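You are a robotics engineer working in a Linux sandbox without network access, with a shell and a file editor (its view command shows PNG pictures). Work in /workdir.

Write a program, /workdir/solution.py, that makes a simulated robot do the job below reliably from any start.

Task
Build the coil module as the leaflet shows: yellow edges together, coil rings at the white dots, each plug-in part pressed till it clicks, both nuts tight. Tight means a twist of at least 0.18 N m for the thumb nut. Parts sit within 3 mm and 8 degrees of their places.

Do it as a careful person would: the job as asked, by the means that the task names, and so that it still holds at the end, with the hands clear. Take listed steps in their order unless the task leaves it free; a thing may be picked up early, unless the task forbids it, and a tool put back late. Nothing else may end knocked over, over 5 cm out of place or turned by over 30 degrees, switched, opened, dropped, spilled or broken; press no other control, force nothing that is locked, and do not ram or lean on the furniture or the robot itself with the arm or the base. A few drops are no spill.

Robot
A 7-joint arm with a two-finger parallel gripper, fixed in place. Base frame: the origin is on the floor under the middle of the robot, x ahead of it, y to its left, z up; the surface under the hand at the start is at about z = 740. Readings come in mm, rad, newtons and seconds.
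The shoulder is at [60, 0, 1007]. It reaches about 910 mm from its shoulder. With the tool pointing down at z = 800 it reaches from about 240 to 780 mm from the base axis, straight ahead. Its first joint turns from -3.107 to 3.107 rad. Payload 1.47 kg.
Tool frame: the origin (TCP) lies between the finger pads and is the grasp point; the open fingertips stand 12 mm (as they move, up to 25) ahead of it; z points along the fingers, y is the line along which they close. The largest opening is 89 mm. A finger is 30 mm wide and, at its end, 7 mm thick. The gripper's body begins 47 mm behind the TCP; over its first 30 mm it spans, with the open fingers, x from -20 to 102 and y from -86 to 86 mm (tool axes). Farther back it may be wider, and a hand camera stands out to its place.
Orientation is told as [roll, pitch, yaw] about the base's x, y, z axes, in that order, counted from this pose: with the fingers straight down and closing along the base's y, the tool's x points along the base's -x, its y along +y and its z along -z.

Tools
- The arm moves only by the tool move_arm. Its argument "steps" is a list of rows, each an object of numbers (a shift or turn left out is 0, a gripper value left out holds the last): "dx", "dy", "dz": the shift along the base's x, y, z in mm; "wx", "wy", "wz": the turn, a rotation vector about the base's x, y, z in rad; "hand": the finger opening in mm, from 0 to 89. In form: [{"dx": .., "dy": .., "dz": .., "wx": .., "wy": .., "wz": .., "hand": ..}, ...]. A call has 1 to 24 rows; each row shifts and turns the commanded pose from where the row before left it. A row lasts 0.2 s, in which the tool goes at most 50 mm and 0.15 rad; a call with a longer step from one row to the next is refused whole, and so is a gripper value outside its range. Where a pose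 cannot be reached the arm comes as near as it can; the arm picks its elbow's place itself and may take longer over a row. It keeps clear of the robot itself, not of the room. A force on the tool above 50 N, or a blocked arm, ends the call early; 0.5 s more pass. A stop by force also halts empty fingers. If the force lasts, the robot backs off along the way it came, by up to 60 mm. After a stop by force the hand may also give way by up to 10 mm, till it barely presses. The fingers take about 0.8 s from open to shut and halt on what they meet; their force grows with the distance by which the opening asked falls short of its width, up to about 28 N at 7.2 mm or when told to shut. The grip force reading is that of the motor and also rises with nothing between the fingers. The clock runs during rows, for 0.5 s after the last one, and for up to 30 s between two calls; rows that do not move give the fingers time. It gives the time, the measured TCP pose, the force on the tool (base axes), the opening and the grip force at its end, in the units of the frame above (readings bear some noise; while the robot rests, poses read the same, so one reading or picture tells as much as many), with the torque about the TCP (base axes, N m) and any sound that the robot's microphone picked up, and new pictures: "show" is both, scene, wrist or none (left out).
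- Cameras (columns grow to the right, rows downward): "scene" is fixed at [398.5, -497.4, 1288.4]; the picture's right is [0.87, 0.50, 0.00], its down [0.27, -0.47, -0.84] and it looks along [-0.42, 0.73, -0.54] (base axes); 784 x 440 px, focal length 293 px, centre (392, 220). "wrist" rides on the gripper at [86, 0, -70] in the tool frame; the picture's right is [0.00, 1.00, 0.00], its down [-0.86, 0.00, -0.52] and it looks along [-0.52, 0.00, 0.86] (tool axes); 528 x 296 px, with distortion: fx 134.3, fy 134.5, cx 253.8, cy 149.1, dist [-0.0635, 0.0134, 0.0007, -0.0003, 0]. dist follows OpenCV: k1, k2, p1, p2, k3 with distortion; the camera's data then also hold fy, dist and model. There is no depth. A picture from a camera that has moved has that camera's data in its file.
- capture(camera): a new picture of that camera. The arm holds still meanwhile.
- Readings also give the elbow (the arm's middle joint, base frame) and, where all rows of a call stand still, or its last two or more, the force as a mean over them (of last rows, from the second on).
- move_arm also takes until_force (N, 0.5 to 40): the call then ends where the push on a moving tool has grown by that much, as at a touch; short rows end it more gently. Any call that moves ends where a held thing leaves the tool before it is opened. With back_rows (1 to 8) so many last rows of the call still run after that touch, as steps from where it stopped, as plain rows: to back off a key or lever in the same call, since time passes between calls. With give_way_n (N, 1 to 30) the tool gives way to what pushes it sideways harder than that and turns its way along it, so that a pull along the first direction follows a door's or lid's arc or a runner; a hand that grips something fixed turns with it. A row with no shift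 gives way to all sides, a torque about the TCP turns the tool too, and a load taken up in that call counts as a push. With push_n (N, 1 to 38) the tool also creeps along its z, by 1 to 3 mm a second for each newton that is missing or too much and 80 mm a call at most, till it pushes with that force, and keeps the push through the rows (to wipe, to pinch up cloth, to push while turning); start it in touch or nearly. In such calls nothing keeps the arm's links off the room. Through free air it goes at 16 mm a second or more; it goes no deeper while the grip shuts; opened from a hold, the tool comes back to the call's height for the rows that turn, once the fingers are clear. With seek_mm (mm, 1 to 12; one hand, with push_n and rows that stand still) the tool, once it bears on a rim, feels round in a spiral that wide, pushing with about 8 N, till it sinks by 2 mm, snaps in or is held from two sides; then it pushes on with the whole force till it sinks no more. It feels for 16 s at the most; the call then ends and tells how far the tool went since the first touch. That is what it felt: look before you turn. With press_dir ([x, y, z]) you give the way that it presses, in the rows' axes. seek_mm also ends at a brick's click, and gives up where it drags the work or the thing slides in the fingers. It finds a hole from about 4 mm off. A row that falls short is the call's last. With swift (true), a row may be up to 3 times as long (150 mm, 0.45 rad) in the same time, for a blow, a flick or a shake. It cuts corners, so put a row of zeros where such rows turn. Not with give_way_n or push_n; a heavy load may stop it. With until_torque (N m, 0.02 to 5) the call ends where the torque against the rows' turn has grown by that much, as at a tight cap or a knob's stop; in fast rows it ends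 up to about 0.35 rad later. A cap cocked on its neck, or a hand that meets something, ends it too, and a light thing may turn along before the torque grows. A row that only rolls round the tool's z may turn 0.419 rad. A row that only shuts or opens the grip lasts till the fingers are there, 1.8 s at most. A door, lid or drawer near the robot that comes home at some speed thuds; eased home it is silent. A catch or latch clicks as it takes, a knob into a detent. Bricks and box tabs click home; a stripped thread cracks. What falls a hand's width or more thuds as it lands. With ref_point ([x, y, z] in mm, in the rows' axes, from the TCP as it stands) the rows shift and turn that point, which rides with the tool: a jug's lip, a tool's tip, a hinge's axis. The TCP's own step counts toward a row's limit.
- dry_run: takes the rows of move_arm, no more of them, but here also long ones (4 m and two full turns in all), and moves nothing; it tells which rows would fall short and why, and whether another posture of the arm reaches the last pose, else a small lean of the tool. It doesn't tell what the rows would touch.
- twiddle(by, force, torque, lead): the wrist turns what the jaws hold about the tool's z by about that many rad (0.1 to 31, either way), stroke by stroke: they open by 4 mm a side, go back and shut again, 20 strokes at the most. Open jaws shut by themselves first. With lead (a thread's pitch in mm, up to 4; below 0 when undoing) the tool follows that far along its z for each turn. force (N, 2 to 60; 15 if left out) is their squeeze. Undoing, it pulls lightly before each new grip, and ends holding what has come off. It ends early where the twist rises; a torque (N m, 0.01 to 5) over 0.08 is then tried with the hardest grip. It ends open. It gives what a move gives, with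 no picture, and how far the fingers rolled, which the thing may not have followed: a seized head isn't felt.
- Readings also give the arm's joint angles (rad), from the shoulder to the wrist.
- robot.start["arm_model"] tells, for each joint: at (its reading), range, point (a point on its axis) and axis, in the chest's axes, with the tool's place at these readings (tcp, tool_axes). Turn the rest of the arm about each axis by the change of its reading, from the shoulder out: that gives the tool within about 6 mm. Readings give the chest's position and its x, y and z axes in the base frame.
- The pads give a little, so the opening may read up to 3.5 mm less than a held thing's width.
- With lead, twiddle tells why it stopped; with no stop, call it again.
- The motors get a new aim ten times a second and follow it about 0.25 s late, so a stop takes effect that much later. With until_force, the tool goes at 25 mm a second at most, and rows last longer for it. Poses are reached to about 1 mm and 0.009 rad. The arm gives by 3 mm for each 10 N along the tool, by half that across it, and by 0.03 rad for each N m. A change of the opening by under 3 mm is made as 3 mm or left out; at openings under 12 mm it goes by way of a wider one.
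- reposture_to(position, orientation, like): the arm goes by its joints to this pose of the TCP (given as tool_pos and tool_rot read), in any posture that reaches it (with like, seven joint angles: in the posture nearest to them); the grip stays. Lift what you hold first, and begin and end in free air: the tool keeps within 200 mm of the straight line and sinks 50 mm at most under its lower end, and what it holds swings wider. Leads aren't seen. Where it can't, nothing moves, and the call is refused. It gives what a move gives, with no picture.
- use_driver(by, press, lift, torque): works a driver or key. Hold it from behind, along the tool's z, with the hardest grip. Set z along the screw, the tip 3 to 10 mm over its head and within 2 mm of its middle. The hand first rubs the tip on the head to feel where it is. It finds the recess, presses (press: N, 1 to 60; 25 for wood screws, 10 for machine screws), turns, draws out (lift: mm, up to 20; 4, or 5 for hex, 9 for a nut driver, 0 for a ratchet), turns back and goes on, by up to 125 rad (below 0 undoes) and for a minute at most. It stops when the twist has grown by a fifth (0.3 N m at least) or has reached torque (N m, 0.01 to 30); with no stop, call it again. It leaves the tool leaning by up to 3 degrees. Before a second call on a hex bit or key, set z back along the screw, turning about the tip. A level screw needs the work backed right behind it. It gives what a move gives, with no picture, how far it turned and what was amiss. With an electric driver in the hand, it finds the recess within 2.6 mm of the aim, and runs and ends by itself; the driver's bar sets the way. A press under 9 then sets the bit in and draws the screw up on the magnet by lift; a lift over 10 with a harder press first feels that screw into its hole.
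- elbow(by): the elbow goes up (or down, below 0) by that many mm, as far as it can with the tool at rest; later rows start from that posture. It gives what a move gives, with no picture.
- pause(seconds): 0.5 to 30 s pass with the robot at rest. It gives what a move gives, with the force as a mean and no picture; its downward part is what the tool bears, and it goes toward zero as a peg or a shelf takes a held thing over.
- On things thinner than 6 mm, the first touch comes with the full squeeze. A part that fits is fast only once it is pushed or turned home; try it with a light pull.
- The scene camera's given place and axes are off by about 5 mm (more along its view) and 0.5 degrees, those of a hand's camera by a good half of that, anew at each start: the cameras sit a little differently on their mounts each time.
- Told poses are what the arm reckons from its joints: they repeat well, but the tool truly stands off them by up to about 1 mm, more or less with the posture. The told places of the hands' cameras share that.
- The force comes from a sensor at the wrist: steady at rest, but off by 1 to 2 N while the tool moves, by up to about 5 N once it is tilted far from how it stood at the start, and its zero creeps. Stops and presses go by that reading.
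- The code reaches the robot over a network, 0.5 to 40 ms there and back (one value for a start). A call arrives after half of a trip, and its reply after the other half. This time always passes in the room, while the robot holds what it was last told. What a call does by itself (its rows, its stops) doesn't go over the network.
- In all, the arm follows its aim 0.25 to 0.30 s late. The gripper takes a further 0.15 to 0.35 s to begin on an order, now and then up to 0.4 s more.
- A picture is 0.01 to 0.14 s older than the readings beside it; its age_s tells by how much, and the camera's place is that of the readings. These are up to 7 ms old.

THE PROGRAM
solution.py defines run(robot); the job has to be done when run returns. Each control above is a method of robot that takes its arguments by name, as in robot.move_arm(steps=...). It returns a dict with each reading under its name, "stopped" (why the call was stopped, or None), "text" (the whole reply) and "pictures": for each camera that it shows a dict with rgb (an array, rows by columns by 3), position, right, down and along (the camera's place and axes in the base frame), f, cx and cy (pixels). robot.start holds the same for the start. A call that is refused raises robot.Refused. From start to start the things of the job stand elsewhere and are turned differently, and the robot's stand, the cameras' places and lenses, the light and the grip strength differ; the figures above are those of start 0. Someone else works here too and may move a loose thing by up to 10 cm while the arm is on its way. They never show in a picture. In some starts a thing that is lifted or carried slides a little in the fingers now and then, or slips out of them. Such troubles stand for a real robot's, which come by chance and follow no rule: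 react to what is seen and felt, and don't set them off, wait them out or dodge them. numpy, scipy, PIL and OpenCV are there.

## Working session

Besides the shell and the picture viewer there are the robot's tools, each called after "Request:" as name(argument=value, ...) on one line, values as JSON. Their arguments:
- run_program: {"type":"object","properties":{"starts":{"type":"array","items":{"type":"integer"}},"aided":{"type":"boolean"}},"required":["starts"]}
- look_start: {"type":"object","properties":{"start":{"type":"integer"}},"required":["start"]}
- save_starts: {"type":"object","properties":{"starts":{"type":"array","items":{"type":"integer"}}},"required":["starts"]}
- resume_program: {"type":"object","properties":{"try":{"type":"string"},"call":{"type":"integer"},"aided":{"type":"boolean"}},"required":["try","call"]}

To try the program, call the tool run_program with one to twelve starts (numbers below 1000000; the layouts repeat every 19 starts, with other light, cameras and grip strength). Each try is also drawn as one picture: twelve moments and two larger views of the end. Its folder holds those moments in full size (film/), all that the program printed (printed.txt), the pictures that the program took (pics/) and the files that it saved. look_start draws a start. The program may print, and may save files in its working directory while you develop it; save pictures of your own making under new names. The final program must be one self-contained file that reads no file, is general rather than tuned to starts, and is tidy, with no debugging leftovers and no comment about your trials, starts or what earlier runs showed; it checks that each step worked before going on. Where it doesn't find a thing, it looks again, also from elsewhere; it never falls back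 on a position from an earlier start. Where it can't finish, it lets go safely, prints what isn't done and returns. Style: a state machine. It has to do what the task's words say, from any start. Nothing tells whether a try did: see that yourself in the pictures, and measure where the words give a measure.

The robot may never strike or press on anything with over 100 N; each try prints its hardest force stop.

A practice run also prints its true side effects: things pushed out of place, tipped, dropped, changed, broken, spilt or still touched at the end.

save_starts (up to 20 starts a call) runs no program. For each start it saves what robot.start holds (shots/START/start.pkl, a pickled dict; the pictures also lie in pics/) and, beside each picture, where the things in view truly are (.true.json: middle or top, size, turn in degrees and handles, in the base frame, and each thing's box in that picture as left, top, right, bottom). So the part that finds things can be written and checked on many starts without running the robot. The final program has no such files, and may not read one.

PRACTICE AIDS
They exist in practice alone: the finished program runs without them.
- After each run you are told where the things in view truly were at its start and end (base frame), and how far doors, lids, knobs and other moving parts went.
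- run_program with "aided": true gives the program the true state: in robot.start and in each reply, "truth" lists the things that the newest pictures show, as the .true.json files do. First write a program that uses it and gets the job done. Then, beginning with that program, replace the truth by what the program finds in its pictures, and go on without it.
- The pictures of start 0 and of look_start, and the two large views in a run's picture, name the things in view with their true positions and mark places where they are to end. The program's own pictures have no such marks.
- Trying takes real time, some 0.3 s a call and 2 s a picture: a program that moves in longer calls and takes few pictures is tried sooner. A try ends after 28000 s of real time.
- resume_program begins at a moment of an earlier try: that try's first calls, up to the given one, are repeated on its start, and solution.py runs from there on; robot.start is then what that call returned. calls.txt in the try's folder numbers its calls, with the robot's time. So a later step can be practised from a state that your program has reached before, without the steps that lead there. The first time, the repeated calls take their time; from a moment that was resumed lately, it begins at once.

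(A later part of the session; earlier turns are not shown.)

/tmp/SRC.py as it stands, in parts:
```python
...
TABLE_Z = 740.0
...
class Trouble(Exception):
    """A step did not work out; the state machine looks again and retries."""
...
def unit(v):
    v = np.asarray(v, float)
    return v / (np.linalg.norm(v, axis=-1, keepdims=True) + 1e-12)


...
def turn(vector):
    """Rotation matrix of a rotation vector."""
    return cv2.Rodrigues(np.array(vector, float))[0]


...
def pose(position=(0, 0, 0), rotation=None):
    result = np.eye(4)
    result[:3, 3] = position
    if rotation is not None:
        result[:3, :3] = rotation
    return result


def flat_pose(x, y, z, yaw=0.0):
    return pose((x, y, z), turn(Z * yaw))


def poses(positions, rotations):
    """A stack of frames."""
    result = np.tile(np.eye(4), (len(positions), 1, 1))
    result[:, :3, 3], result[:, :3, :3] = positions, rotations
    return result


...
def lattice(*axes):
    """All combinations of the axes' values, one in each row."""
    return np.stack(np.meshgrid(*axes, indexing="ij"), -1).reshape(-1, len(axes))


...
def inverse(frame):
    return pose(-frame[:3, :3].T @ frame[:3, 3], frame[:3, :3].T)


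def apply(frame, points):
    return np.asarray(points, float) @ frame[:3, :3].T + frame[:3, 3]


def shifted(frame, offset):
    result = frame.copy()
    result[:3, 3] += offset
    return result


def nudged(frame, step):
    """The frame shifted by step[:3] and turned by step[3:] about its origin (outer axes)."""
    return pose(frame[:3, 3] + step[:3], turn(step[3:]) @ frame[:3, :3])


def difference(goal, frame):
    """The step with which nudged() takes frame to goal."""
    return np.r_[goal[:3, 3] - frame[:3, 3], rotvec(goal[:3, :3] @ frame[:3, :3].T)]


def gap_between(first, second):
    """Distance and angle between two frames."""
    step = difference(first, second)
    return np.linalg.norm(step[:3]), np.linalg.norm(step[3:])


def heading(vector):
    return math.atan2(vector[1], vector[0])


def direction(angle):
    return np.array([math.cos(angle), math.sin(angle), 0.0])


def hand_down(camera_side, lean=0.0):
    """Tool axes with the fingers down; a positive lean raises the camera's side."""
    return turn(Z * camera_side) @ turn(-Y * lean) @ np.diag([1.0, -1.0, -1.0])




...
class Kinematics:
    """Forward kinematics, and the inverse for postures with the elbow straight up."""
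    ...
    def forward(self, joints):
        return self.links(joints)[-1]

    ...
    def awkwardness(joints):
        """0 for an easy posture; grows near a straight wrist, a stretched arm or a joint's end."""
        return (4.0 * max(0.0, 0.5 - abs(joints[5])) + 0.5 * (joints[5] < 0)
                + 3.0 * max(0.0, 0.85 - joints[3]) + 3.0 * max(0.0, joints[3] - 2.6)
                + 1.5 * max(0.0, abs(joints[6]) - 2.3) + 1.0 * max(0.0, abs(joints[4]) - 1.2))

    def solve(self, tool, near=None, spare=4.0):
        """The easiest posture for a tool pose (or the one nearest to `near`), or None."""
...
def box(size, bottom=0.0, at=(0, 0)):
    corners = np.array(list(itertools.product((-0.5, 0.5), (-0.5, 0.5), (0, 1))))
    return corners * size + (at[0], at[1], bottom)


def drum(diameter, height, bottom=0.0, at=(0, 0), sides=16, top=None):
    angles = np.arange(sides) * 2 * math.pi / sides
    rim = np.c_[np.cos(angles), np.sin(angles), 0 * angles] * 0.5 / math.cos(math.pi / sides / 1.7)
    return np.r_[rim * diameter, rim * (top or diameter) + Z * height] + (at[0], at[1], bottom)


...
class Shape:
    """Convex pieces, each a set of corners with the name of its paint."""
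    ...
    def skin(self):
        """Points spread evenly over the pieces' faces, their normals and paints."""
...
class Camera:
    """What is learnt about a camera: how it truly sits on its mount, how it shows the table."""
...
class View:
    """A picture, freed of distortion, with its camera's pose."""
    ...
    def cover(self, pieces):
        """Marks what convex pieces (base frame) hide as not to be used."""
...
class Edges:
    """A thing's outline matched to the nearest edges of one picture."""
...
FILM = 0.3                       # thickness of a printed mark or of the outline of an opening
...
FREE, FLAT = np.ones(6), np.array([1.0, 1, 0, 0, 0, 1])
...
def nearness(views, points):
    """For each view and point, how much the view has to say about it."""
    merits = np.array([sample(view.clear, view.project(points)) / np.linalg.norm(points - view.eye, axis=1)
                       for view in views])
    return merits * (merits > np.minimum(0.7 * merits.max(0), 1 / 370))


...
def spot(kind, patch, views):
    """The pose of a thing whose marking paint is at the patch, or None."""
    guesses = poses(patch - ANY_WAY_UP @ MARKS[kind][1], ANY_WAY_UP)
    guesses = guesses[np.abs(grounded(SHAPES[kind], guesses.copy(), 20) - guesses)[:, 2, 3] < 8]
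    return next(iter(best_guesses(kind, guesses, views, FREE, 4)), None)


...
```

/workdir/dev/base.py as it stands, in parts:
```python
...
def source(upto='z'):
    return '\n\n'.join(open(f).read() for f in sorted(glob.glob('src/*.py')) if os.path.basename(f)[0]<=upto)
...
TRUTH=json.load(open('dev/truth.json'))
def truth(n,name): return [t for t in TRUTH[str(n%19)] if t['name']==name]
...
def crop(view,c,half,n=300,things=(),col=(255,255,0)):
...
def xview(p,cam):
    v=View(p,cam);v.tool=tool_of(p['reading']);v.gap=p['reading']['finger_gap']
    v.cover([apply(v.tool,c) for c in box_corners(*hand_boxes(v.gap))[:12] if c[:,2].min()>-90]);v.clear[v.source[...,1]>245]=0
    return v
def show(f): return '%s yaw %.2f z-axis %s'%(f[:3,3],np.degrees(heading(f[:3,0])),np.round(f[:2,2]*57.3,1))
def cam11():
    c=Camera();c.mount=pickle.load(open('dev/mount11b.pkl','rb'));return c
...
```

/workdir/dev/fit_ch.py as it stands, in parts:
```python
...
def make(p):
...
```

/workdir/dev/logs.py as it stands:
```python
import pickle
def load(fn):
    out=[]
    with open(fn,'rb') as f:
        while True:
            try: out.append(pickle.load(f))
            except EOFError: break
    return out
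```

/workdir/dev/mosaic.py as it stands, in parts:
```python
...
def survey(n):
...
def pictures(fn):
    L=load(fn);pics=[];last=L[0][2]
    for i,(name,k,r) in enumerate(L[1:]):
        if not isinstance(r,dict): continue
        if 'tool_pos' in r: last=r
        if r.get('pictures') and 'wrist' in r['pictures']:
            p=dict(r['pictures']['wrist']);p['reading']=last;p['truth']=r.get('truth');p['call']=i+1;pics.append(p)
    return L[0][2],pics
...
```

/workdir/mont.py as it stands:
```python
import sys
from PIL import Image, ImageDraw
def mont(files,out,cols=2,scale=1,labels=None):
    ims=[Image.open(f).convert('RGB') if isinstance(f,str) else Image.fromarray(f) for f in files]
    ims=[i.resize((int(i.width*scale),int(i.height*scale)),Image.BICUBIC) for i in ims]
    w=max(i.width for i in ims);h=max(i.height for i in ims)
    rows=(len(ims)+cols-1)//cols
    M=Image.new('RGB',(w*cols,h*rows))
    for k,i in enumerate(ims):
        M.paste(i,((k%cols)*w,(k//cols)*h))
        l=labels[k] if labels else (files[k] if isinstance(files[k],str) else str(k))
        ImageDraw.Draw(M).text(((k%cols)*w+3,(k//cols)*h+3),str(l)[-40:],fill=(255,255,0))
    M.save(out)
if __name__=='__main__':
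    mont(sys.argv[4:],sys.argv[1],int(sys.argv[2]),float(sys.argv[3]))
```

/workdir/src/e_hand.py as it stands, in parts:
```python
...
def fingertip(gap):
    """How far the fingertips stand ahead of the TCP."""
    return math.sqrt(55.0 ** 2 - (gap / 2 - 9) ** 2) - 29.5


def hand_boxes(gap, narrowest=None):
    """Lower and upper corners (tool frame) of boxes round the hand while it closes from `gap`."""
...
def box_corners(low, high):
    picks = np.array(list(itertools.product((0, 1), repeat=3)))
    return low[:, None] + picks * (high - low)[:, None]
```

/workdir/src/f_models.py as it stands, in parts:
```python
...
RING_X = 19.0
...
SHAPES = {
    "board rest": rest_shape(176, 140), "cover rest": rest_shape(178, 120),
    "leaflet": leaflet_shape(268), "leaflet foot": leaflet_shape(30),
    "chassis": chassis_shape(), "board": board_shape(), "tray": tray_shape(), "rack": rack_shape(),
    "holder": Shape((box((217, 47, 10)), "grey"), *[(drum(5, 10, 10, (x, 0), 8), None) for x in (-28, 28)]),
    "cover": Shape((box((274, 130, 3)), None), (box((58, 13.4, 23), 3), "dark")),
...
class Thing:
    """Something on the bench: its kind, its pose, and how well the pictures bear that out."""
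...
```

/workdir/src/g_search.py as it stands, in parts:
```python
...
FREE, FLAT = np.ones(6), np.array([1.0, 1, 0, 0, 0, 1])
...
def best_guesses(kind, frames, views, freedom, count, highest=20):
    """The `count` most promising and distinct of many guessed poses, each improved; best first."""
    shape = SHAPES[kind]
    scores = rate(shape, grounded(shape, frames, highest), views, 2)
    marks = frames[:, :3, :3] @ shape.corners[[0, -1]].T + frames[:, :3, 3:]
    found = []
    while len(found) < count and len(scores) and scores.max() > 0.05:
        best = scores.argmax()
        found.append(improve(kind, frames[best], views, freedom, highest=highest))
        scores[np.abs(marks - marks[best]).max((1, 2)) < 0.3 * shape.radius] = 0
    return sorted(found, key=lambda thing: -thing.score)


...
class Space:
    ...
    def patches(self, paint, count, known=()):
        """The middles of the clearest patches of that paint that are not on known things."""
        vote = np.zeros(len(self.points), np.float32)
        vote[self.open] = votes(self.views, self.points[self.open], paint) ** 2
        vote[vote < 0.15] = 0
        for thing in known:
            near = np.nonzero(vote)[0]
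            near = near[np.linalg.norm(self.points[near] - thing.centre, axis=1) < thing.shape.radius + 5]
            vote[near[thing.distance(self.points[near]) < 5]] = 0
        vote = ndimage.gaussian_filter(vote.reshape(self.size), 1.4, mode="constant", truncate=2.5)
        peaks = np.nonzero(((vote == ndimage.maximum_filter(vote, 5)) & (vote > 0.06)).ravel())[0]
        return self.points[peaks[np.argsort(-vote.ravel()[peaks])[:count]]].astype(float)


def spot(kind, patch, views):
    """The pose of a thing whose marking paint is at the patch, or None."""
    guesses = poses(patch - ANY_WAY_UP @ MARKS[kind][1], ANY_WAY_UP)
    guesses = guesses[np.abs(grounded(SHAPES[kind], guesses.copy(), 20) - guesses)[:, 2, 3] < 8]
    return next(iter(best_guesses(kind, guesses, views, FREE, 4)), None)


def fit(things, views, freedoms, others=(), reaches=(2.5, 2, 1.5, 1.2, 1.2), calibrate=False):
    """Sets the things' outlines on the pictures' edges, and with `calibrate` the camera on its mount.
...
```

View /workdir/v/a.png

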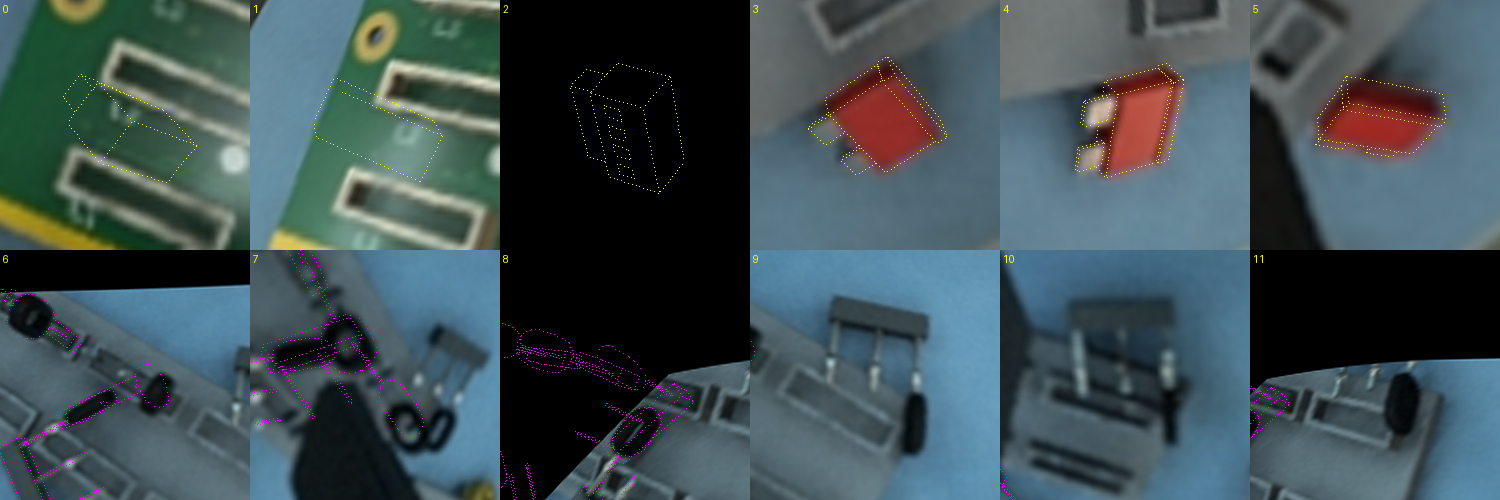

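```bash
cd /workdir && export OMP_NUM_THREADS=1; python - <<'E'
exec(open('dev/base.py').read())
for n in range(19):
    st,pics=survey(n);k=Kinematics(st);c=truth(n,'module chassis')[0];F=flat_pose(*c['centre'][:2],740,np.radians(c['yaw']))
    if F[:3,1]@(F[:3,3]-k.shoulder)<0: F=F@flat_pose(0,0,0,np.pi)
    d=lambda p:round(np.linalg.norm((p-k.shoulder)[:2]))
    far=max(d(np.array(t['centre'])) for t in TRUTH[str(n)] if t['name'] in('plug-in coil','relay','capacitor'))
    print(n,k.shoulder.round(),'chassis',d(F[:3,3]),'relay',[d(apply(F,(x,51,0))) for x in(-26,26)],'coil',[d(apply(F,(x,51,0))) for x in(-88,72)],'stud',[d(apply(F,(x,0,0))) for x in(-124,124)],'board',d(np.array(truth(n,'circuit board')[0]['centre'])),'cover',d(np.array(truth(n,'guard cover')[0]['centre'])),'part',far)
for z in (770,806,860,885,950):
    r=600
    while k.solve(pose(k.shoulder*[1,1,0]+(r,0,z),hand_down(0))) is not None: r+=2
    print(z,r,k.solve(pose(k.shoulder*[1,1,0]+(r-2,0,z),hand_down(0))),k.solve(pose(k.shoulder*[1,1,0]+(r-25,0,z),hand_down(0))))
E
```

```text
0 [  60.    0. 1007.] chassis 579 relay [631, 631] coil [637, 635] stud [593, 593] board 758 cover 725 part 629
1 [  60.   -0. 1007.] chassis 579 relay [634, 624] coil [652, 618] stud [618, 565] board 740 cover 609 part 722
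2 [  60.    0. 1007.] chassis 590 relay [641, 641] coil [646, 645] stud [602, 603] board 789 cover 777 part 601
3 [  60.    0. 1007.] chassis 582 relay [637, 629] coil [652, 625] stud [615, 574] board 735 cover 767 part 636
4 [  60.    0. 1007.] chassis 588 relay [636, 642] coil [634, 651] stud [585, 616] board 648 cover 701 part 627
5 [  60.   -0. 1007.] chassis 527 relay [582, 576] coil [595, 574] stud [557, 527] board 739 cover 678 part 644
6 [  60.    0. 1007.] chassis 575 relay [630, 622] coil [646, 618] stud [610, 566] board 805 cover 638 part 689
7 [  60.    0. 1007.] chassis 703 relay [758, 750] coil [773, 745] stud [735, 692] board 820 cover 762 part 745
8 [  60.    0. 1007.] chassis 618 relay [670, 668] coil [678, 670] stud [636, 625] board 819 cover 752 part 636
9 [  60.   -0. 1007.] chassis 623 relay [676, 673] coil [686, 673] stud [644, 626] board 791 cover 730 part 780
10 [  60.    0. 1007.] chassis 586 relay [642, 631] coil [661, 624] stud [627, 570] board 762 cover 786 part 674
11 [  60.   -0. 1007.] chassis 536 relay [589, 587] coil [596, 590] stud [554, 547] board 664 cover 634 part 601
12 [  60.    0. 1007.] chassis 560 relay [614, 610] coil [623, 611] stud [583, 565] board 787 cover 711 part 702
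13 [  60.   -0. 1007.] chassis 656 relay [710, 706] coil [719, 705] stud [678, 657] board 757 cover 784 part 692
14 [  60.    0. 1007.] chassis 567 relay [618, 620] coil [621, 625] stud [576, 586] board 725 cover 806 part 695
15 [  60.    0. 1007.] chassis 547 relay [603, 588] coil [627, 578] stud [598, 520] board 804 cover 593 part 749
16 [  60.    0. 1007.] chassis 660 relay [712, 711] coil [719, 713] stud [675, 668] board 828 cover 685 part 761
17 [  60.   -0. 1007.] chassis 598 relay [648, 652] coil [649, 658] stud [602, 620] board 780 cover 684 part 636
18 [  60.   -0. 1007.] chassis 553 relay [607, 602] coil [619, 601] stud [580, 553] board 749 cover 656 part 659
770 722 [ 0.    1.25  0.    0.64  0.    1.25 -0.  ] [ 0.    1.06  0.    0.99  0.    1.09 -0.  ]
806 720 [ 0.    1.18  0.    0.65  0.    1.3  -0.  ] [ 0.    1.    0.    0.99  0.    1.15 -0.  ]
860 714 [ 0.    1.1   0.    0.65  0.    1.39 -0.  ] [ 0.    0.91  0.    0.99  0.    1.24 -0.  ]
885 710 [ 0.    1.07  0.    0.64  0.    1.43 -0.  ] [ 0.    0.88  0.    0.98  0.    1.28 -0.  ]
950 694 [ 0.    0.97  0.    0.63  0.    1.54 -0.  ] [ 0.    0.77  0.    0.97  0.    1.4  -0.  ]
```

```bash
cd /workdir && python - <<'E'
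s=open('src/e_hand.py').read()
s+='''

def box_points(low, high, spacing):
    """Points all over the faces of boxes."""
    points = []
    for first, last in zip(low, high):
        grid = lattice(*[np.linspace(a, b, math.ceil((b - a) / spacing) + 1) for a, b in zip(first, last)])
        points.append(grid[((grid == first) | (grid == last)).any(1)])
    return np.concatenate(points)


@functools.cache
def hand_points(gap, narrowest=None):
    """Points on the fingertips, on the fingers' upper parts and on the body."""
    low, high = hand_boxes(gap, narrowest)
    groups = ([0, 1, 6, 7], 3.0), ([2, 3, 4, 8, 9, 10], 6.0), ([5, 11, 12, 13, 14, 15], 14.0)
    return [box_points(low[group], high[group], spacing) for group, spacing in groups]
'''
open('src/e_hand.py','w').write(s)

s=open('src/g_search.py').read()
s=s.replace('''        vote = ndimage.gaussian_filter(vote.reshape(self.size), 1.4, mode="constant", truncate=2.5)
        peaks = np.nonzero(((vote == ndimage.maximum_filter(vote, 5)) & (vote > 0.06)).ravel())[0]''','''        vote = ndimage.gaussian_filter(vote.reshape(self.size), 1.4, mode="constant", truncate=2.5)
        vote -= 1.3 * ndimage.uniform_filter(whole.reshape(self.size), 15, mode="constant")
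        peaks = np.nonzero(((vote == ndimage.maximum_filter(vote, 5)) & (vote > 0.04)).ravel())[0]''')
s=s.replace('''        vote[vote < 0.15] = 0
''','''        vote[vote < 0.15] = 0
        whole = vote.copy()
''')
s=s.replace('''    """The pose of a thing whose marking paint is at the patch, or None."""''','''    """Likely poses of a thing whose marking paint is at the patch."""''')
s=s.replace("    return next(iter(best_guesses(kind, guesses, views, FREE, 4)), None)\n\n\ndef fit","    return best_guesses(kind, guesses, views, FREE, 4)\n\n\ndef fit")
s=s.replace("while len(found) < count and len(scores) and scores.max() > 0.05:\n","least = max(0.1, 0.7 * scores.max(initial=0))\n    while len(found) < count and scores.max(initial=0) > least:\n")
open('src/g_search.py','w').write(s)
s=open('src/f_models.py').read()
s+='''
    def clashes(self, other):
        """Whether the two would have to share room."""
        if np.linalg.norm(self.centre - other.centre) > self.shape.radius + other.shape.radius:
            return False
        depths = other.distance(apply(self.frame, self.shape.skin[0][::3]))
        return (depths < 0.5).mean() > 0.12 if self.kind == other.kind else (depths < -2.5).mean() > 0.06
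'''
open('src/f_models.py','w').write(s)
E
cat > src/h_relief.py <<'E'
# ---------------------------------------------------------------- room to move

BENCH_DEPTH = 640.0


def disc(radius):
    return cv2.getStructuringElement(cv2.MORPH_ELLIPSE, (2 * round(radius) + 1,) * 2)


class Relief:
    """How high everything stands over the table, as a map along the bench."""

    CELL, SIZE, CORNER = 1.5, (1120, 880), (-840, -560, 0)

    def __init__(self, bench, things, clutter=None):
        self.back = inverse(bench @ pose(self.CORNER))
        self.map = np.zeros(self.SIZE, np.float32) if clutter is None else clutter.copy()
        self._widened = {}
        for thing in things:
            for hull in thing.shape.hulls:
                self._raise(self.back @ thing.frame, hull)

    def _raise(self, frame, hull):
        corners = apply(frame, hull.points)[:, :2] / self.CELL
        low = np.clip(np.floor(corners.min(0) - 0.5), 0, self.SIZE).astype(int)
        high = np.clip(np.ceil(corners.max(0) + 1.5), 0, self.SIZE).astype(int)
        cells = lattice(*map(np.arange, low, high)) * self.CELL
        normals = hull.equations[:, :3] @ frame[:3, :3].T
        offsets = hull.equations[:, 3] - normals @ frame[:3, 3] - 0.5 * self.CELL * np.hypot(*normals[:, :2].T)
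        upward = normals[:, 2] > 1e-4
        levels = -(cells @ normals[:, :2].T + offsets) / np.where(upward, normals[:, 2], np.minimum(normals[:, 2], -1e-4))
        top = np.minimum(levels[:, upward].min(1), apply(frame, hull.points)[:, 2].max())
        patch = self.map[low[0]:high[0], low[1]:high[1]]
        patch[:] = np.maximum(patch, (top * (top >= levels[:, ~upward].max(1))).reshape(patch.shape))

    def heights(self, points, margin):
        """The greatest height within the margin round each point."""
        step = 1 if margin < 8 else 4
        if margin not in self._widened:
            coarse = cv2.dilate(self.map, np.ones((step, step)))[::step, ::step]
            self._widened[margin] = cv2.dilate(coarse, disc(margin / self.CELL / step))
        widened = self._widened[margin]
        cells = (points @ self.back[:2, :3].T + self.back[:2, 3]) / (self.CELL * step) + 0.5
        return widened[tuple(np.clip(cells[..., k], 0, widened.shape[k] - 1).astype(int) for k in (0, 1))]

    def shortfall(self, tools, points, margin, headroom):
        """How far each of the tool poses must rise for its points to be clear; negative if they are."""
        placed = points @ tools[..., :3, :3].swapaxes(-1, -2) + tools[..., None, :3, 3]
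        return (self.heights(placed, margin) + TABLE_Z + headroom - placed[..., 2]).max(-1)

    def hand_shortfall(self, tools, gap, narrowest=None, margin=3.0):
        tips, fingers, body = hand_points(gap, narrowest)
        return np.max([self.shortfall(tools, tips, margin, 1.0 + margin / 4),
                       self.shortfall(tools, fingers, margin + 1.5, 3.0), self.shortfall(tools, body, 10, 8.0)], 0)

    def arm_shortfall(self, links):
        _, elbow, wrist, tool = (link[:3, 3] for link in links)
        flange = apply(links[-1], np.outer((-185, -225, -265), Z))
        points = np.r_[flange, np.linspace(elbow, wrist, 8), [(wrist + flange[-1]) / 2]]
        return self.shortfall(np.eye(4), points, 45, 58.0)
E
cat > src/i_arm.py <<'E'
# ---------------------------------------------------------------- the arm

ROW_KEYS = ("dx", "dy", "dz", "wx", "wy", "wz")
CAMERA_AT = np.array([86.0, 0.0, -70.0])
CAMERA_AXES = np.array([[0, -0.86, -0.52], [1, 0, 0], [0, -0.52, 0.86]])


class Arm:
    """The robot's controls in terms of poses."""

    def __init__(self, robot):
        self.robot, self.reading = robot, robot.start
        self.kinematics, self.camera = Kinematics(robot.start), Camera()
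        self.heard = ""

    @property
    def tool(self):
        axes = Rotation.from_euler("xyz", self.reading["tool_rot"]).as_matrix() * (-1, 1, -1)
        return pose(self.reading["tool_pos"], axes)

    @property
    def joints(self):
        return np.array(self.reading["joint angles"])

    @property
    def gap(self):
        return self.reading["finger_gap"]

    def call(self, control, **arguments):
        """Runs one control; returns whether it ran to its end."""
        try:
            self.reading = getattr(self.robot, control)(**arguments)
        except self.robot.Refused as refusal:
            raise Trouble(f"{control} was refused: {refusal}") from refusal
        self.heard += str(self.reading.get("heard") or "")
        return not self.reading["stopped"]

    def follow(self, path, hand=None, rest=0, step=48.0, **options):
        """Moves straight from pose to pose; returns whether nothing stopped it."""
        rows = []
        for start, end in zip([self.tool, *path], path):
            change = difference(end, start)
            count = max(1, math.ceil(max(np.linalg.norm(change[:3]) / step, np.linalg.norm(change[3:]) / 0.145)))
            rows += [dict(zip(ROW_KEYS, (change / count).tolist())) for _ in range(count)]
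        rows += [{} for _ in range(rest)]
        if hand is not None and abs(hand - self.gap) > 1:
            rows[0]["hand"] = float(hand)
        return all(self.call("move_arm", steps=rows[k:k + 24], **options) for k in range(0, len(rows), 24))

    def shift(self, offset, **options):
        return self.follow([shifted(self.tool, offset)], **options)

    def grip(self, opening):
        self.call("move_arm", steps=[{"hand": float(opening)}])

    def settle(self, goal, tolerance=0.3):
        """Creeps up to a pose until it is met closely."""
        for attempt in range(5):
            miss = difference(goal, self.tool)
            if np.linalg.norm(miss[:2]) < tolerance and abs(miss[2]) < 1 and np.linalg.norm(miss[3:]) < 0.004:
                return
            if not self.follow([nudged(self.tool, miss * (0.6 if attempt else 1))], step=15.0):
                raise Trouble("the hand met something")

    def headroom(self, joints, relief, gap, load, margin):
        """How far the arm must rise from that posture to be well clear of everything."""
        links = self.kinematics.links(joints)
        points = np.concatenate([group[::5] for group in hand_points(10 * math.ceil(gap / 10), 0)] + [load])
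        return max(relief.shortfall(links[-1], points, 25, margin), relief.arm_shortfall(links))

    def travel(self, goal, relief, load=np.zeros((0, 3)), hand=None, margin=25.0):
        """Goes to the goal by way of the joints, rising over whatever is in between."""
        kinematics, start = self.kinematics, self.joints
        end = kinematics.solve(goal)
        if end is None:
            raise Trouble("a pose is out of reach")
        count = math.ceil(max(np.abs(end - start).max() / 0.08, gap_between(goal, self.tool)[0] / 25, 1))
        postures = np.linspace(start, end, count + 1)
        path = [kinematics.forward(joints) for joints in postures]
        widest = max(self.gap, hand or 0)
        levels = np.array([tool[2, 3] + max(0, self.headroom(joints, relief, widest, load, margin))
                           for tool, joints in zip(path, postures)])
        levels = np.minimum(np.maximum.accumulate(levels), np.maximum.accumulate(levels[::-1])[::-1])
        levels = ndimage.maximum_filter1d(levels, 3)
        path = [self.within_reach(shifted(tool, Z * (level - tool[2, 3]))) for tool, level in zip(path, levels)]
        if hand is not None and path[0][2, 3] > self.tool[2, 3] + 3:
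            self.follow(path[:1])
        if not self.follow(thinned(path) + [goal], hand=hand, rest=1):
            raise Trouble("the way was blocked: " + str(self.reading["stopped"]))
        if np.abs(self.joints - end).max() > 0.45 or gap_between(goal, self.tool)[0] > 4:
            self.take_posture(goal, end)

    def within_reach(self, tool):
        """The pose, drawn toward the shoulder as far as needed."""
        inward = unit((self.kinematics.shoulder - tool[:3, 3]) * (1, 1, 0))
        wrist = apply(tool, Z * -np.linalg.norm(self.kinematics.hand[2])) - self.kinematics.shoulder
        return shifted(tool, inward * max(0, np.linalg.norm(wrist) - 712))

    def take_posture(self, tool, joints):
        angles = Rotation.from_matrix(tool[:3, :3] * (-1, 1, -1)).as_euler("xyz")
        self.call("reposture_to", position=tool[:3, 3].tolist(), orientation=angles.tolist(), like=joints.tolist())

    def look(self):
        view = View(self.robot.capture(camera="wrist")["pictures"]["wrist"], self.camera)
        view.cover([apply(self.tool, corners) for corners in box_corners(*hand_boxes(self.gap))[:12]
                    if corners[:, 2].min() > -90])
        view.clear[view.source[..., 1] > 245] = 0
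        return view

    def viewpoint(self, point, side, height, relief):
        """A tool pose from which the camera sees the point from about that side (0: from beyond it)."""
        outward = heading(point - self.kinematics.shoulder)
        options = lattice((0, 0.4, -0.4, 0.8, -0.8), np.radians((0, 12, 24, 36)), (0, 50, 100, 150, 220, -60, -120))
        for swing, lean, drawn in options[np.argsort(np.abs(options) @ (1.2, 1.5, 0.008))]:
            axes = turn(direction(outward + math.pi / 2) * -lean) @ hand_down(outward + side + swing)
            eye = point + direction(outward + side + swing) * 0.25 * height - direction(outward) * drawn
            tool = pose(eye * (1, 1, 0) + Z * (TABLE_Z + height) - axes @ CAMERA_AT, axes)
            joints = self.kinematics.solve(tool, spare=12)
            if joints is None:
                continue
            rise = self.headroom(joints, relief, self.gap, np.zeros((0, 3)), 25)
            tool = shifted(tool, Z * max(0, rise))
            across, down, along = (apply(inverse(tool), point) - CAMERA_AT) @ CAMERA_AXES
            joints = self.kinematics.solve(tool, spare=8)
            if (rise < 60 and abs(across) < along and -0.75 * along < down < 0.1 * along
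                    and joints is not None and self.kinematics.awkwardness(joints) < 1):
                return tool
        return None


def thinned(path):
    """The path with as few poses as single rows can join."""
    kept = path[:1]
    for tool, following in zip(path[1:], path[2:]):
        distance, angle = gap_between(following, kept[-1])
        if distance > 47 or angle > 0.14:
            kept.append(tool)
    return kept + path[-1:]
E
cat > src/j_grasps.py <<'E'
# ---------------------------------------------------------------- ways to hold things

# closing axis, middle and size of the piece that is pinched, and a cost for preferring one pinch to another
PINCHES = {
    "board": [(X, (0, 0, 21), (20, 38, 26), 0), (Y, (0, 0, 21), (20, 38, 26), 0.5)],
    "cover": [(Y, (0, 0, 15), (58, 13.4, 22), 0), (X, (0, 0, 15), (58, 13.4, 22), 0.8)],
    "coil": [(X, (RING_X, 0, 52.5), (6.7, 16, 26), 0.8), (Y, (-9.5, 0, 26), (20, 2, 29), 0),
             (X, (0, 0, 5.7), (45.8, 7.8, 11.4), 2), (Y, (0, 0, 5.7), (45.8, 7.8, 11.4), 2)],
    "capacitor": [(X, (0, 0, 24), (18, 4, 30), 0)],
    "relay": [(Y, (0, 0, 21), (28.9, 12.5, 26), 0), (X, (0, 0, 21), (28.9, 12.5, 26), 0.3),
              (Z, (0, 0, 17), (22.4, 7.2, 34), 1.5)],
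    "terminal": [(Y, (0, 0, 17.5), (31, 14, 17), 0), (X, (0, 0, 17.5), (31, 14, 17), 0.3),
                 (Z, (0, 0, 13), (26.4, 8.2, 26), 1.5)],
    "fuse": [(Y, (0, 0, 18.5), (29, 8.5, 21), 0), (X, (0, 0, 18.5), (29, 6.9, 21), 0.3),
             (Z, (0, 0, 14.5), (24, 4, 29), 2)],
    "sleeve": [(X, (0, 0, 61), (14.6, 4, 30), 0), (X, (0, 0, 38), (14.6, 4, 30), 1)],
    "nut": [(X, (0, 0, 11), (26, 5, 10), 0), (Z, (0, 0, 8), (14, 14, 16), 1.5)],
}
# the turns about its z axis (degrees) that leave a thing as good as it was
LIKENESSES = {"board": [0], "coil": [0], "terminal": [0], "cover": [0, 180], "relay": [0, 180], "fuse": [0, 180],
              **dict.fromkeys(ROUND := ("capacitor", "sleeve", "nut"), range(0, 360, 20))}
# room beside each fingertip: toward the thing, toward its neighbours; and what the lack of it costs
SNUGNESS = ((6.0, 3.0, 0.0), (4.0, 1.5, 0.5), (2.5, 0.0, 1.6))


def likenesses(kind, frame):
    return [frame @ flat_pose(0, 0, 0, math.radians(angle)) for angle in LIKENESSES[kind]]


def retreat(tool):
    """The way up that keeps a thing between the fingers."""
    return unit(Z - tool[:3, 1] * tool[2, 1])


def lean_of(axes):
    return math.acos(np.clip(-axes[2, 2], -1, 1))


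class Pinch:
    """One attitude of the hand to a thing, with the tool poses (in the thing's frame) that hold it well."""

    def __init__(self, kind, closing, middle, size, cost, axes):
        self.kind, self.axes, self.width = kind, axes, float(closing @ size)
        self.middle, self.size, self.cost = np.array(middle, float), np.array(size), cost

    def opening(self, room):
        return max(12, round(self.width + 2 * room))

    @functools.cached_property
    def holds(self):
        """Tool poses, their costs, and for each snugness which of them the thing's own shape allows."""
        across = np.abs(self.axes[:, 1]) < 0.5
        face = (lattice(*[np.linspace(-0.45, 0.45, 9 if used else 1) for used in across]) * across * self.size) @ self.axes
        offsets = lattice(np.arange(-16, 17, 2.0), [0], np.arange(-10, 18, 1.5))
        under = (np.abs(face[:, 0] - offsets[:, :1]) < 14.5) & (np.abs(face[:, 2] - offsets[:, 2:] + 17) < 16.5)
        centred = np.abs(under @ face[:, 0]) / (under.sum(1) + 1e-9)
        costs = self.cost + 2.5 * (1 - under.mean(1)) + 0.03 * centred + 0.01 * np.abs(offsets[:, 0])
        good = under.mean(1) > 0.2
        offsets = offsets[good] - Z * fingertip(self.width)
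        shape = SHAPES[self.kind]
        points = (np.r_[shape.skin[0], shape.corners] - self.middle) @ self.axes
        points = points[(np.abs(points[:, 1]) > self.width / 2 + 0.3) | (points[:, 2] < -30)]
        fits = []
        for room, _, _ in SNUGNESS:
            fits.append(np.ones(len(offsets), bool))
            for low, high in zip(*hand_boxes(self.opening(room), self.width)):
                near = points[((points > low + offsets.min(0) - 1) & (points < high + offsets.max(0) + 1)).all(1)]
                inside = np.abs(near - offsets[:, None] - (low + high) / 2) < (high - low) / 2 + (1.5, 0, 0.8)
                fits[-1] &= ~inside.all(2).any(1)
        return poses(self.middle + offsets @ self.axes.T, self.axes), costs[good], fits

    def costs_at(self, frame, relief, wanted):
        """For each wanted hold, the cost of the fingers' room with the thing at the frame, and their opening."""
        tools, _, fits = self.holds
        tools = frame @ tools
        costs, openings = np.full(len(tools), np.inf), np.zeros(len(tools))
        back = retreat(tools[0])
        for (room, margin, cost), fit in zip(SNUGNESS, fits):
            free = np.nonzero(wanted & fit & np.isinf(costs))[0]
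            for rise in (0, 12, 25)[:1 if back[2] > 0.995 else 3]:
                for points, spare, headroom in hand_margins(self.opening(room), self.width, margin):
                    free = free[relief.shortfall(tools[free] + pose(back * rise) - np.eye(4), points, spare, headroom) < 0]
            costs[free], openings[free] = cost, self.opening(room)
        return costs, openings


@functools.cache
def pinches(kind):
    result = []
    for closing, *rest in PINCHES[kind]:
        first = np.roll(closing, 1)
        for angle, side in itertools.product(np.radians(np.arange(0, 360, 7.5)), (1, -1)):
            fingers = turn(closing * angle) @ first
            result.append(Pinch(kind, closing, *rest, np.c_[np.cross(side * closing, fingers), side * closing, fingers]))
    return result


class Move:
    """Taking a thing in a certain way and leaving it at a target."""

    def __init__(self, thing, pinch, hold, opening, target, release, cost, final):
        self.thing, self.pinch, self.hold, self.opening = thing, pinch, hold, opening
        self.target, self.release, self.cost, self.final = target, release, cost, final


class Planner:
    """Finds the next move that brings a thing nearer to being fitted."""

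    def __init__(self, kinematics, relief, thing):
        self.kinematics, self.relief, self.thing = kinematics, relief, thing
        self._picks = {}

    def posture_cost(self, tool):
        """Infinite where the arm can't be at the pose and a good way over it."""
        joints = self.kinematics.solve(tool)
        if joints is None or self.relief.arm_shortfall(self.kinematics.links(joints)) > 0:
            return np.inf
        above = self.kinematics.solve(shifted(tool, 70 * Z), near=joints)
        if above is None or np.abs(above - joints).max() > 0.9:
            return np.inf
        return max(map(self.kinematics.awkwardness, (joints, above)))

    def frames(self):
        """The thing's frame; for a round thing, its likenesses that offer different pinches."""
        kind, frame = self.thing.kind, self.thing.frame
        if kind not in ROUND:
            return [frame]
        if abs(frame[2, 2]) > 0.8:
            return likenesses(kind, frame)[:9]
        level = unit(np.cross(frame[:3, 2], Z))
        frame = pose(frame[:3, 3], np.c_[level, np.cross(frame[:3, 2], level), frame[:3, 2]])
        return [frame @ flat_pose(0, 0, 0, spin) for spin in (0, 0.25, -0.25)]

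    def approaches(self):
        """The frames and pinches with the hand more or less on top, the upright ones first."""
        pairs = [(frame, pinch) for frame in self.frames() for pinch in pinches(self.thing.kind)
                 if lean_of(frame[:3, :3] @ pinch.axes) < 1.0 and abs(frame[2, :3] @ pinch.axes[:, 1]) < 0.72]
        return sorted(pairs, key=lambda pair: lean_of(pair[0][:3, :3] @ pair[1].axes) + pair[1].cost)

    def pick(self, frame, pinch):
        """The cost of each hold of the pinch where the thing is now, and the opening to come with."""
        key = frame.tobytes(), pinch
        if key not in self._picks:
            tools, costs, _ = pinch.holds
            posture = self.posture_cost(frame @ tools[costs.argmin()])
            room, openings = pinch.costs_at(frame, self.relief, np.full(len(tools), np.isfinite(posture)))
            self._picks[key] = costs + room + posture + abs(frame[2, :3] @ pinch.axes[:, 1]), openings
        return self._picks[key]

    def best_move(self, targets, most_lean, lean_cost, final):
        """The cheapest move to one of the targets, each a frame and a cost."""
        best, bound = None, np.inf
        for frame, pinch in self.approaches():
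            options = [(extra + lean_cost * lean, target) for target, extra in targets
                       if (lean := lean_of(target[:3, :3] @ pinch.axes)) < most_lean]
            if not options or min(cost for cost, _ in options) + pinch.cost >= bound:
                continue
            costs, openings = self.pick(frame, pinch)
            tools = pinch.holds[0]
            for extra, target in sorted(options, key=lambda option: option[0]):
                if costs.min() + extra >= bound:
                    break
                extra += self.posture_cost(target @ tools[costs.argmin()])
                wanted = np.isfinite(costs) & (costs + extra < bound)
                if not wanted.any():
                    continue
                room, releases = pinch.costs_at(target, self.relief, wanted)
                total = costs + extra + (0.4 if final else 2) * room
                k = total.argmin()
                if total[k] < bound and np.isfinite(self.posture_cost(frame @ tools[k]) + self.posture_cost(target @ tools[k])):
                    bound = total[k] - 0.05
                    best = Move(Thing(self.thing.kind, frame), pinch, tools[k], openings[k], target, releases[k], total[k], final)
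        return best
E
python - <<'E'
s=open('/workdir/src/e_hand.py').read()
s+='''

def hand_margins(gap, narrowest, margin):
    """The hand's points in groups, each with the room it needs beside it and under it."""
    return zip(hand_points(gap, narrowest), (margin, margin + 1.5, 10), (1.0 + margin / 4, 3.0, 8.0))
'''
open('/workdir/src/e_hand.py','w').write(s)
s=open('/workdir/src/h_relief.py').read()
i=s.index('    def hand_shortfall');j=s.index('    def arm_shortfall')
s=s[:i]+s[j:]
s=s.replace(".max(-1)\n",".max(-1, initial=-np.inf)\n")
open('/workdir/src/h_relief.py','w').write(s)
E
```

```text
(no output)
```

```bash
cd /workdir && cat > dev/dims.py <<'E'
exec(open('dev/base.py').read())
def support(make,p,kind,items):
    SHAPES[kind]=make(**p);tot=0;n=0
    for f,V,O in items:
        t=Thing(kind,f)
        for v in V:
            e=Edges(t,v,1.5,O);tot+=e.weights.sum()-0.3*len(e.weights);n+=1
    return tot/n
def scan(make,p,kind,items,names,free=FLAT,rounds=2,R=(-3,-2,-1.2,-.6,0,.6,1.2,2,3)):
    for r in range(rounds):
        for k in names:
            s=[support(make,{**p,k:p[k]+d*(1 if r==0 else .5)},kind,items) for d in R];p[k]=round(p[k]+R[int(np.argmax(s))]*(1 if r==0 else .5),2)
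            if r==rounds-1: print(' ',k,p[k],np.round(np.array(s)-max(s),1))
        SHAPES[kind]=make(**p)
        for i,(f,V,O) in enumerate(items):
            t=Thing(kind,f);fit([t],V,[free],O);items[i]=(t.frame,V,O)
    print(kind,p);return p
def nearv(V,c,k=5):
    m=nearness(V,np.array(c,float)[None])[:,0];return [V[i] for i in np.argsort(-m)[:k] if m[i]>0]
E
cat > dev/d1.py <<'E'
exec(open('dev/dims.py').read())
cam=cam11();V=[xview(p,cam) for f in('012','011','014') for p in pictures('runs/%s_start11/log.pkl'%f)[1]]
def ch(ry=64,rw=5.5,rl=223,rh=9,ph=10,cd=14.4,chh=9,sh=16.2,sw=7.7,back=86):
    P=[(box((288,back+79,ph),0,(0,(back-79)/2)),'grey'),(box((289.6,sw,sh),0,(0,-87+sw/2)),'yellow')]+[(box((rl,rw,rh),ph,(0,y)),'grey') for y in(-ry,0,ry)]
    for x in(-124,124): P+=[(drum(5.8,113-ph,ph,(x,0),8),None),(drum(cd,chh,ph,(x,0),12),'grey')]
    return Shape(*P)
it=[(flat_pose(414,403,740,np.radians(-42.5)),V[:9],())]
if sys.argv[1]=='a':
    p=scan(ch,dict(ry=64,rw=5.5,rl=223,rh=9,ph=10,cd=14.4,chh=9,sh=16.2,sw=7.7,back=86),'chassis',it,['ry','rw','rl','rh','ph','cd','chh','sh','sw','back'],rounds=3)
    t=Thing('chassis',it[0][0]);mont([crop(v,apply(t.frame,(-90,-40,15)),70,500,[t]) for v in nearv(V[:9],apply(t.frame,(-90,-40,15)),3)],'v/a.png',3)
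else:
    def nut(d=26,h=10,hub=6,hd=14,hole=6.6): return Shape((drum(d,h,hub),'yellow'),(drum(hd,hub),'yellow'),(drum(hole,FILM,hub+h),None))
    def cap(d=18,h=30,pl=9,pd=12): return Shape((drum(d,h,pl),'blue'),(drum(pd,pl),'dark'))
    def slv(d=14.6,h=76,hole=7.3): return Shape((drum(d,h),'white'),(drum(hole,FILM,h),'dark'))
    ims=[]
    for kind,make,p,cs in(('nut',nut,dict(d=26,h=10,hub=6,hd=14,hole=6.6),[(240,228,749)]),('capacitor',cap,dict(d=18,h=30,pl=9,pd=12),[(400,185,749),(316,125,749)]),('sleeve',slv,dict(d=14.6,h=76,hole=7.3),[(369,201,788),(237,323,788)])):
        it=[]
        for c in cs:
            W=nearv(V,c,10);t=spot(kind,np.array(c,float),W)[0];fit([t],W,[FREE]);it.append((t.frame,W,()));print(show(t.frame),t.score)
        scan(make,p,kind,it,list(p),FREE,3,R=np.array((-3,-2,-1.2,-.6,0,.6,1.2,2,3))*.6)
        t=Thing(kind,it[0][0]);print(show(t.frame));ims+=[crop(v,t.centre,t.shape.radius*1.4,250,[t]) for v in it[0][1][::2][:5]]
    mont(ims,'v/b.png',5)
E
export OMP_NUM_THREADS=1; python dev/d1.py a > /tmp/a.txt & python dev/d1.py b; wait; cat /tmp/a.txt; python mont.py v/a0.png 1 1 v/a.png v/b.png
```

```text
[239.64 229.59 738.83] yaw 98.94 z-axis [0.2 0.7] 0.6848486015916485
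  d 26.0 [-2.6 -2.3 -1.3 -0.8  0.  -1.  -1.  -1.5 -1.8]
  h 10.0 [-2.9 -1.8 -1.  -0.4  0.  -0.7 -1.4 -1.8 -3.5]
  hub 6.0 [-3.9 -1.8 -0.8 -0.3  0.  -0.6 -1.6 -3.4 -5.4]
  hd 14.6 [-0.8 -0.8 -0.4 -0.3  0.  -0.4 -0.6 -0.4 -0.6]
  hole 6.06 [-0.7 -0.4 -0.2  0.  -0.2 -0.3 -0.6 -0.7 -0.8]
nut {'d': np.float64(26.0), 'h': np.float64(10.0), 'hub': np.float64(6.0), 'hd': np.float64(14.6), 'hole': np.float64(6.06)}
[239.54 229.54 738.79] yaw 99.02 z-axis [0.4 0.7]
[405.83 203.47 748.84] yaw 162.98 z-axis [-16.9 -54.8] 0.6081197427234886
[321.97 105.44 748.7 ] yaw -160.37 z-axis [-19.2  54. ] 0.5751504959015217
  d 17.82 [-2.6 -1.2 -0.9 -0.1  0.  -0.2 -0.9 -1.2 -3. ]
  h 30.0 [-1.5 -0.7 -0.4 -0.1  0.  -0.2 -0.3 -0.8 -0.8]
  pl 8.46 [-1.2 -0.3  0.  -0.1 -0.2 -0.4 -0.8 -1.4 -2. ]
  pd 11.28 [-0.3 -0.2 -0.1 -0.   0.  -0.1 -0.1 -0.2 -0.6]
capacitor {'d': np.float64(17.82), 'h': np.float64(30.0), 'pl': np.float64(8.46), 'pd': np.float64(11.28)}
[406.08 203.16 749.13] yaw 162.35 z-axis [-17.3 -54.6]
[368.96 199.77 749.72] yaw -108.48 z-axis [0.3 0.1] 0.6522044118035915
[237.68 322.47 825.99] yaw 145.82 z-axis [-0.6 -0.1] 0.6761906377311293
  d 14.78 [-5.3 -2.8 -1.4 -0.6  0.  -0.3 -0.6 -2.4 -4.4]
  h 76.0 [-2.2 -1.4 -0.9 -0.7  0.  -0.2 -0.9 -1.5 -2.7]
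  hole 7.3 [-0.2 -0.2 -0.2 -0.2  0.  -0.2 -0.3 -0.1 -0.2]
sleeve {'d': np.float64(14.78), 'h': np.float64(76.0), 'hole': np.float64(7.3)}
[368.91 199.8  749.82] yaw -108.02 z-axis [0.4 0.1]
  ry 66.0 [-43.7 -29.2 -13.9  -4.    0.   -5.8 -17.3 -33.1 -41.7]
  rw 4.6 [-29.  -13.   -5.7  -2.1   0.   -3.5  -7.8 -14.6 -25.6]
  rl 225.1 [-1.6 -0.3 -0.7 -1.1  0.  -1.6 -2.6 -1.2 -1.9]
  rh 7.8 [-13.5  -7.   -3.1  -0.8   0.   -0.6  -3.   -7.  -13.4]
  ph 9.4 [-39.3 -22.6 -11.1  -3.9   0.   -0.1  -5.7 -16.9 -35.1]
  cd 15.6 [-1.9 -1.9 -0.7 -0.6  0.  -1.1 -1.7 -1.7 -2.8]
  chh 8.7 [-1.6 -0.8 -1.1 -0.3  0.  -0.7 -0.5 -1.1 -1.9]
  sh 15.9 [-10.7  -4.   -0.5   0.   -1.   -3.4  -7.1 -15.  -21.7]
  sw 7.4 [-21.7 -17.   -9.7  -3.4   0.   -3.8 -10.6 -26.6 -30.8]
  back 86.0 [-17.3 -13.7  -8.5  -3.3   0.   -1.9  -7.  -13.1 -17.6]
chassis {'ry': 66.0, 'rw': 4.6, 'rl': 225.1, 'rh': 7.8, 'ph': 9.4, 'cd': 15.6, 'chh': 8.7, 'sh': 15.9, 'sw': 7.4, 'back': 86.0}
```

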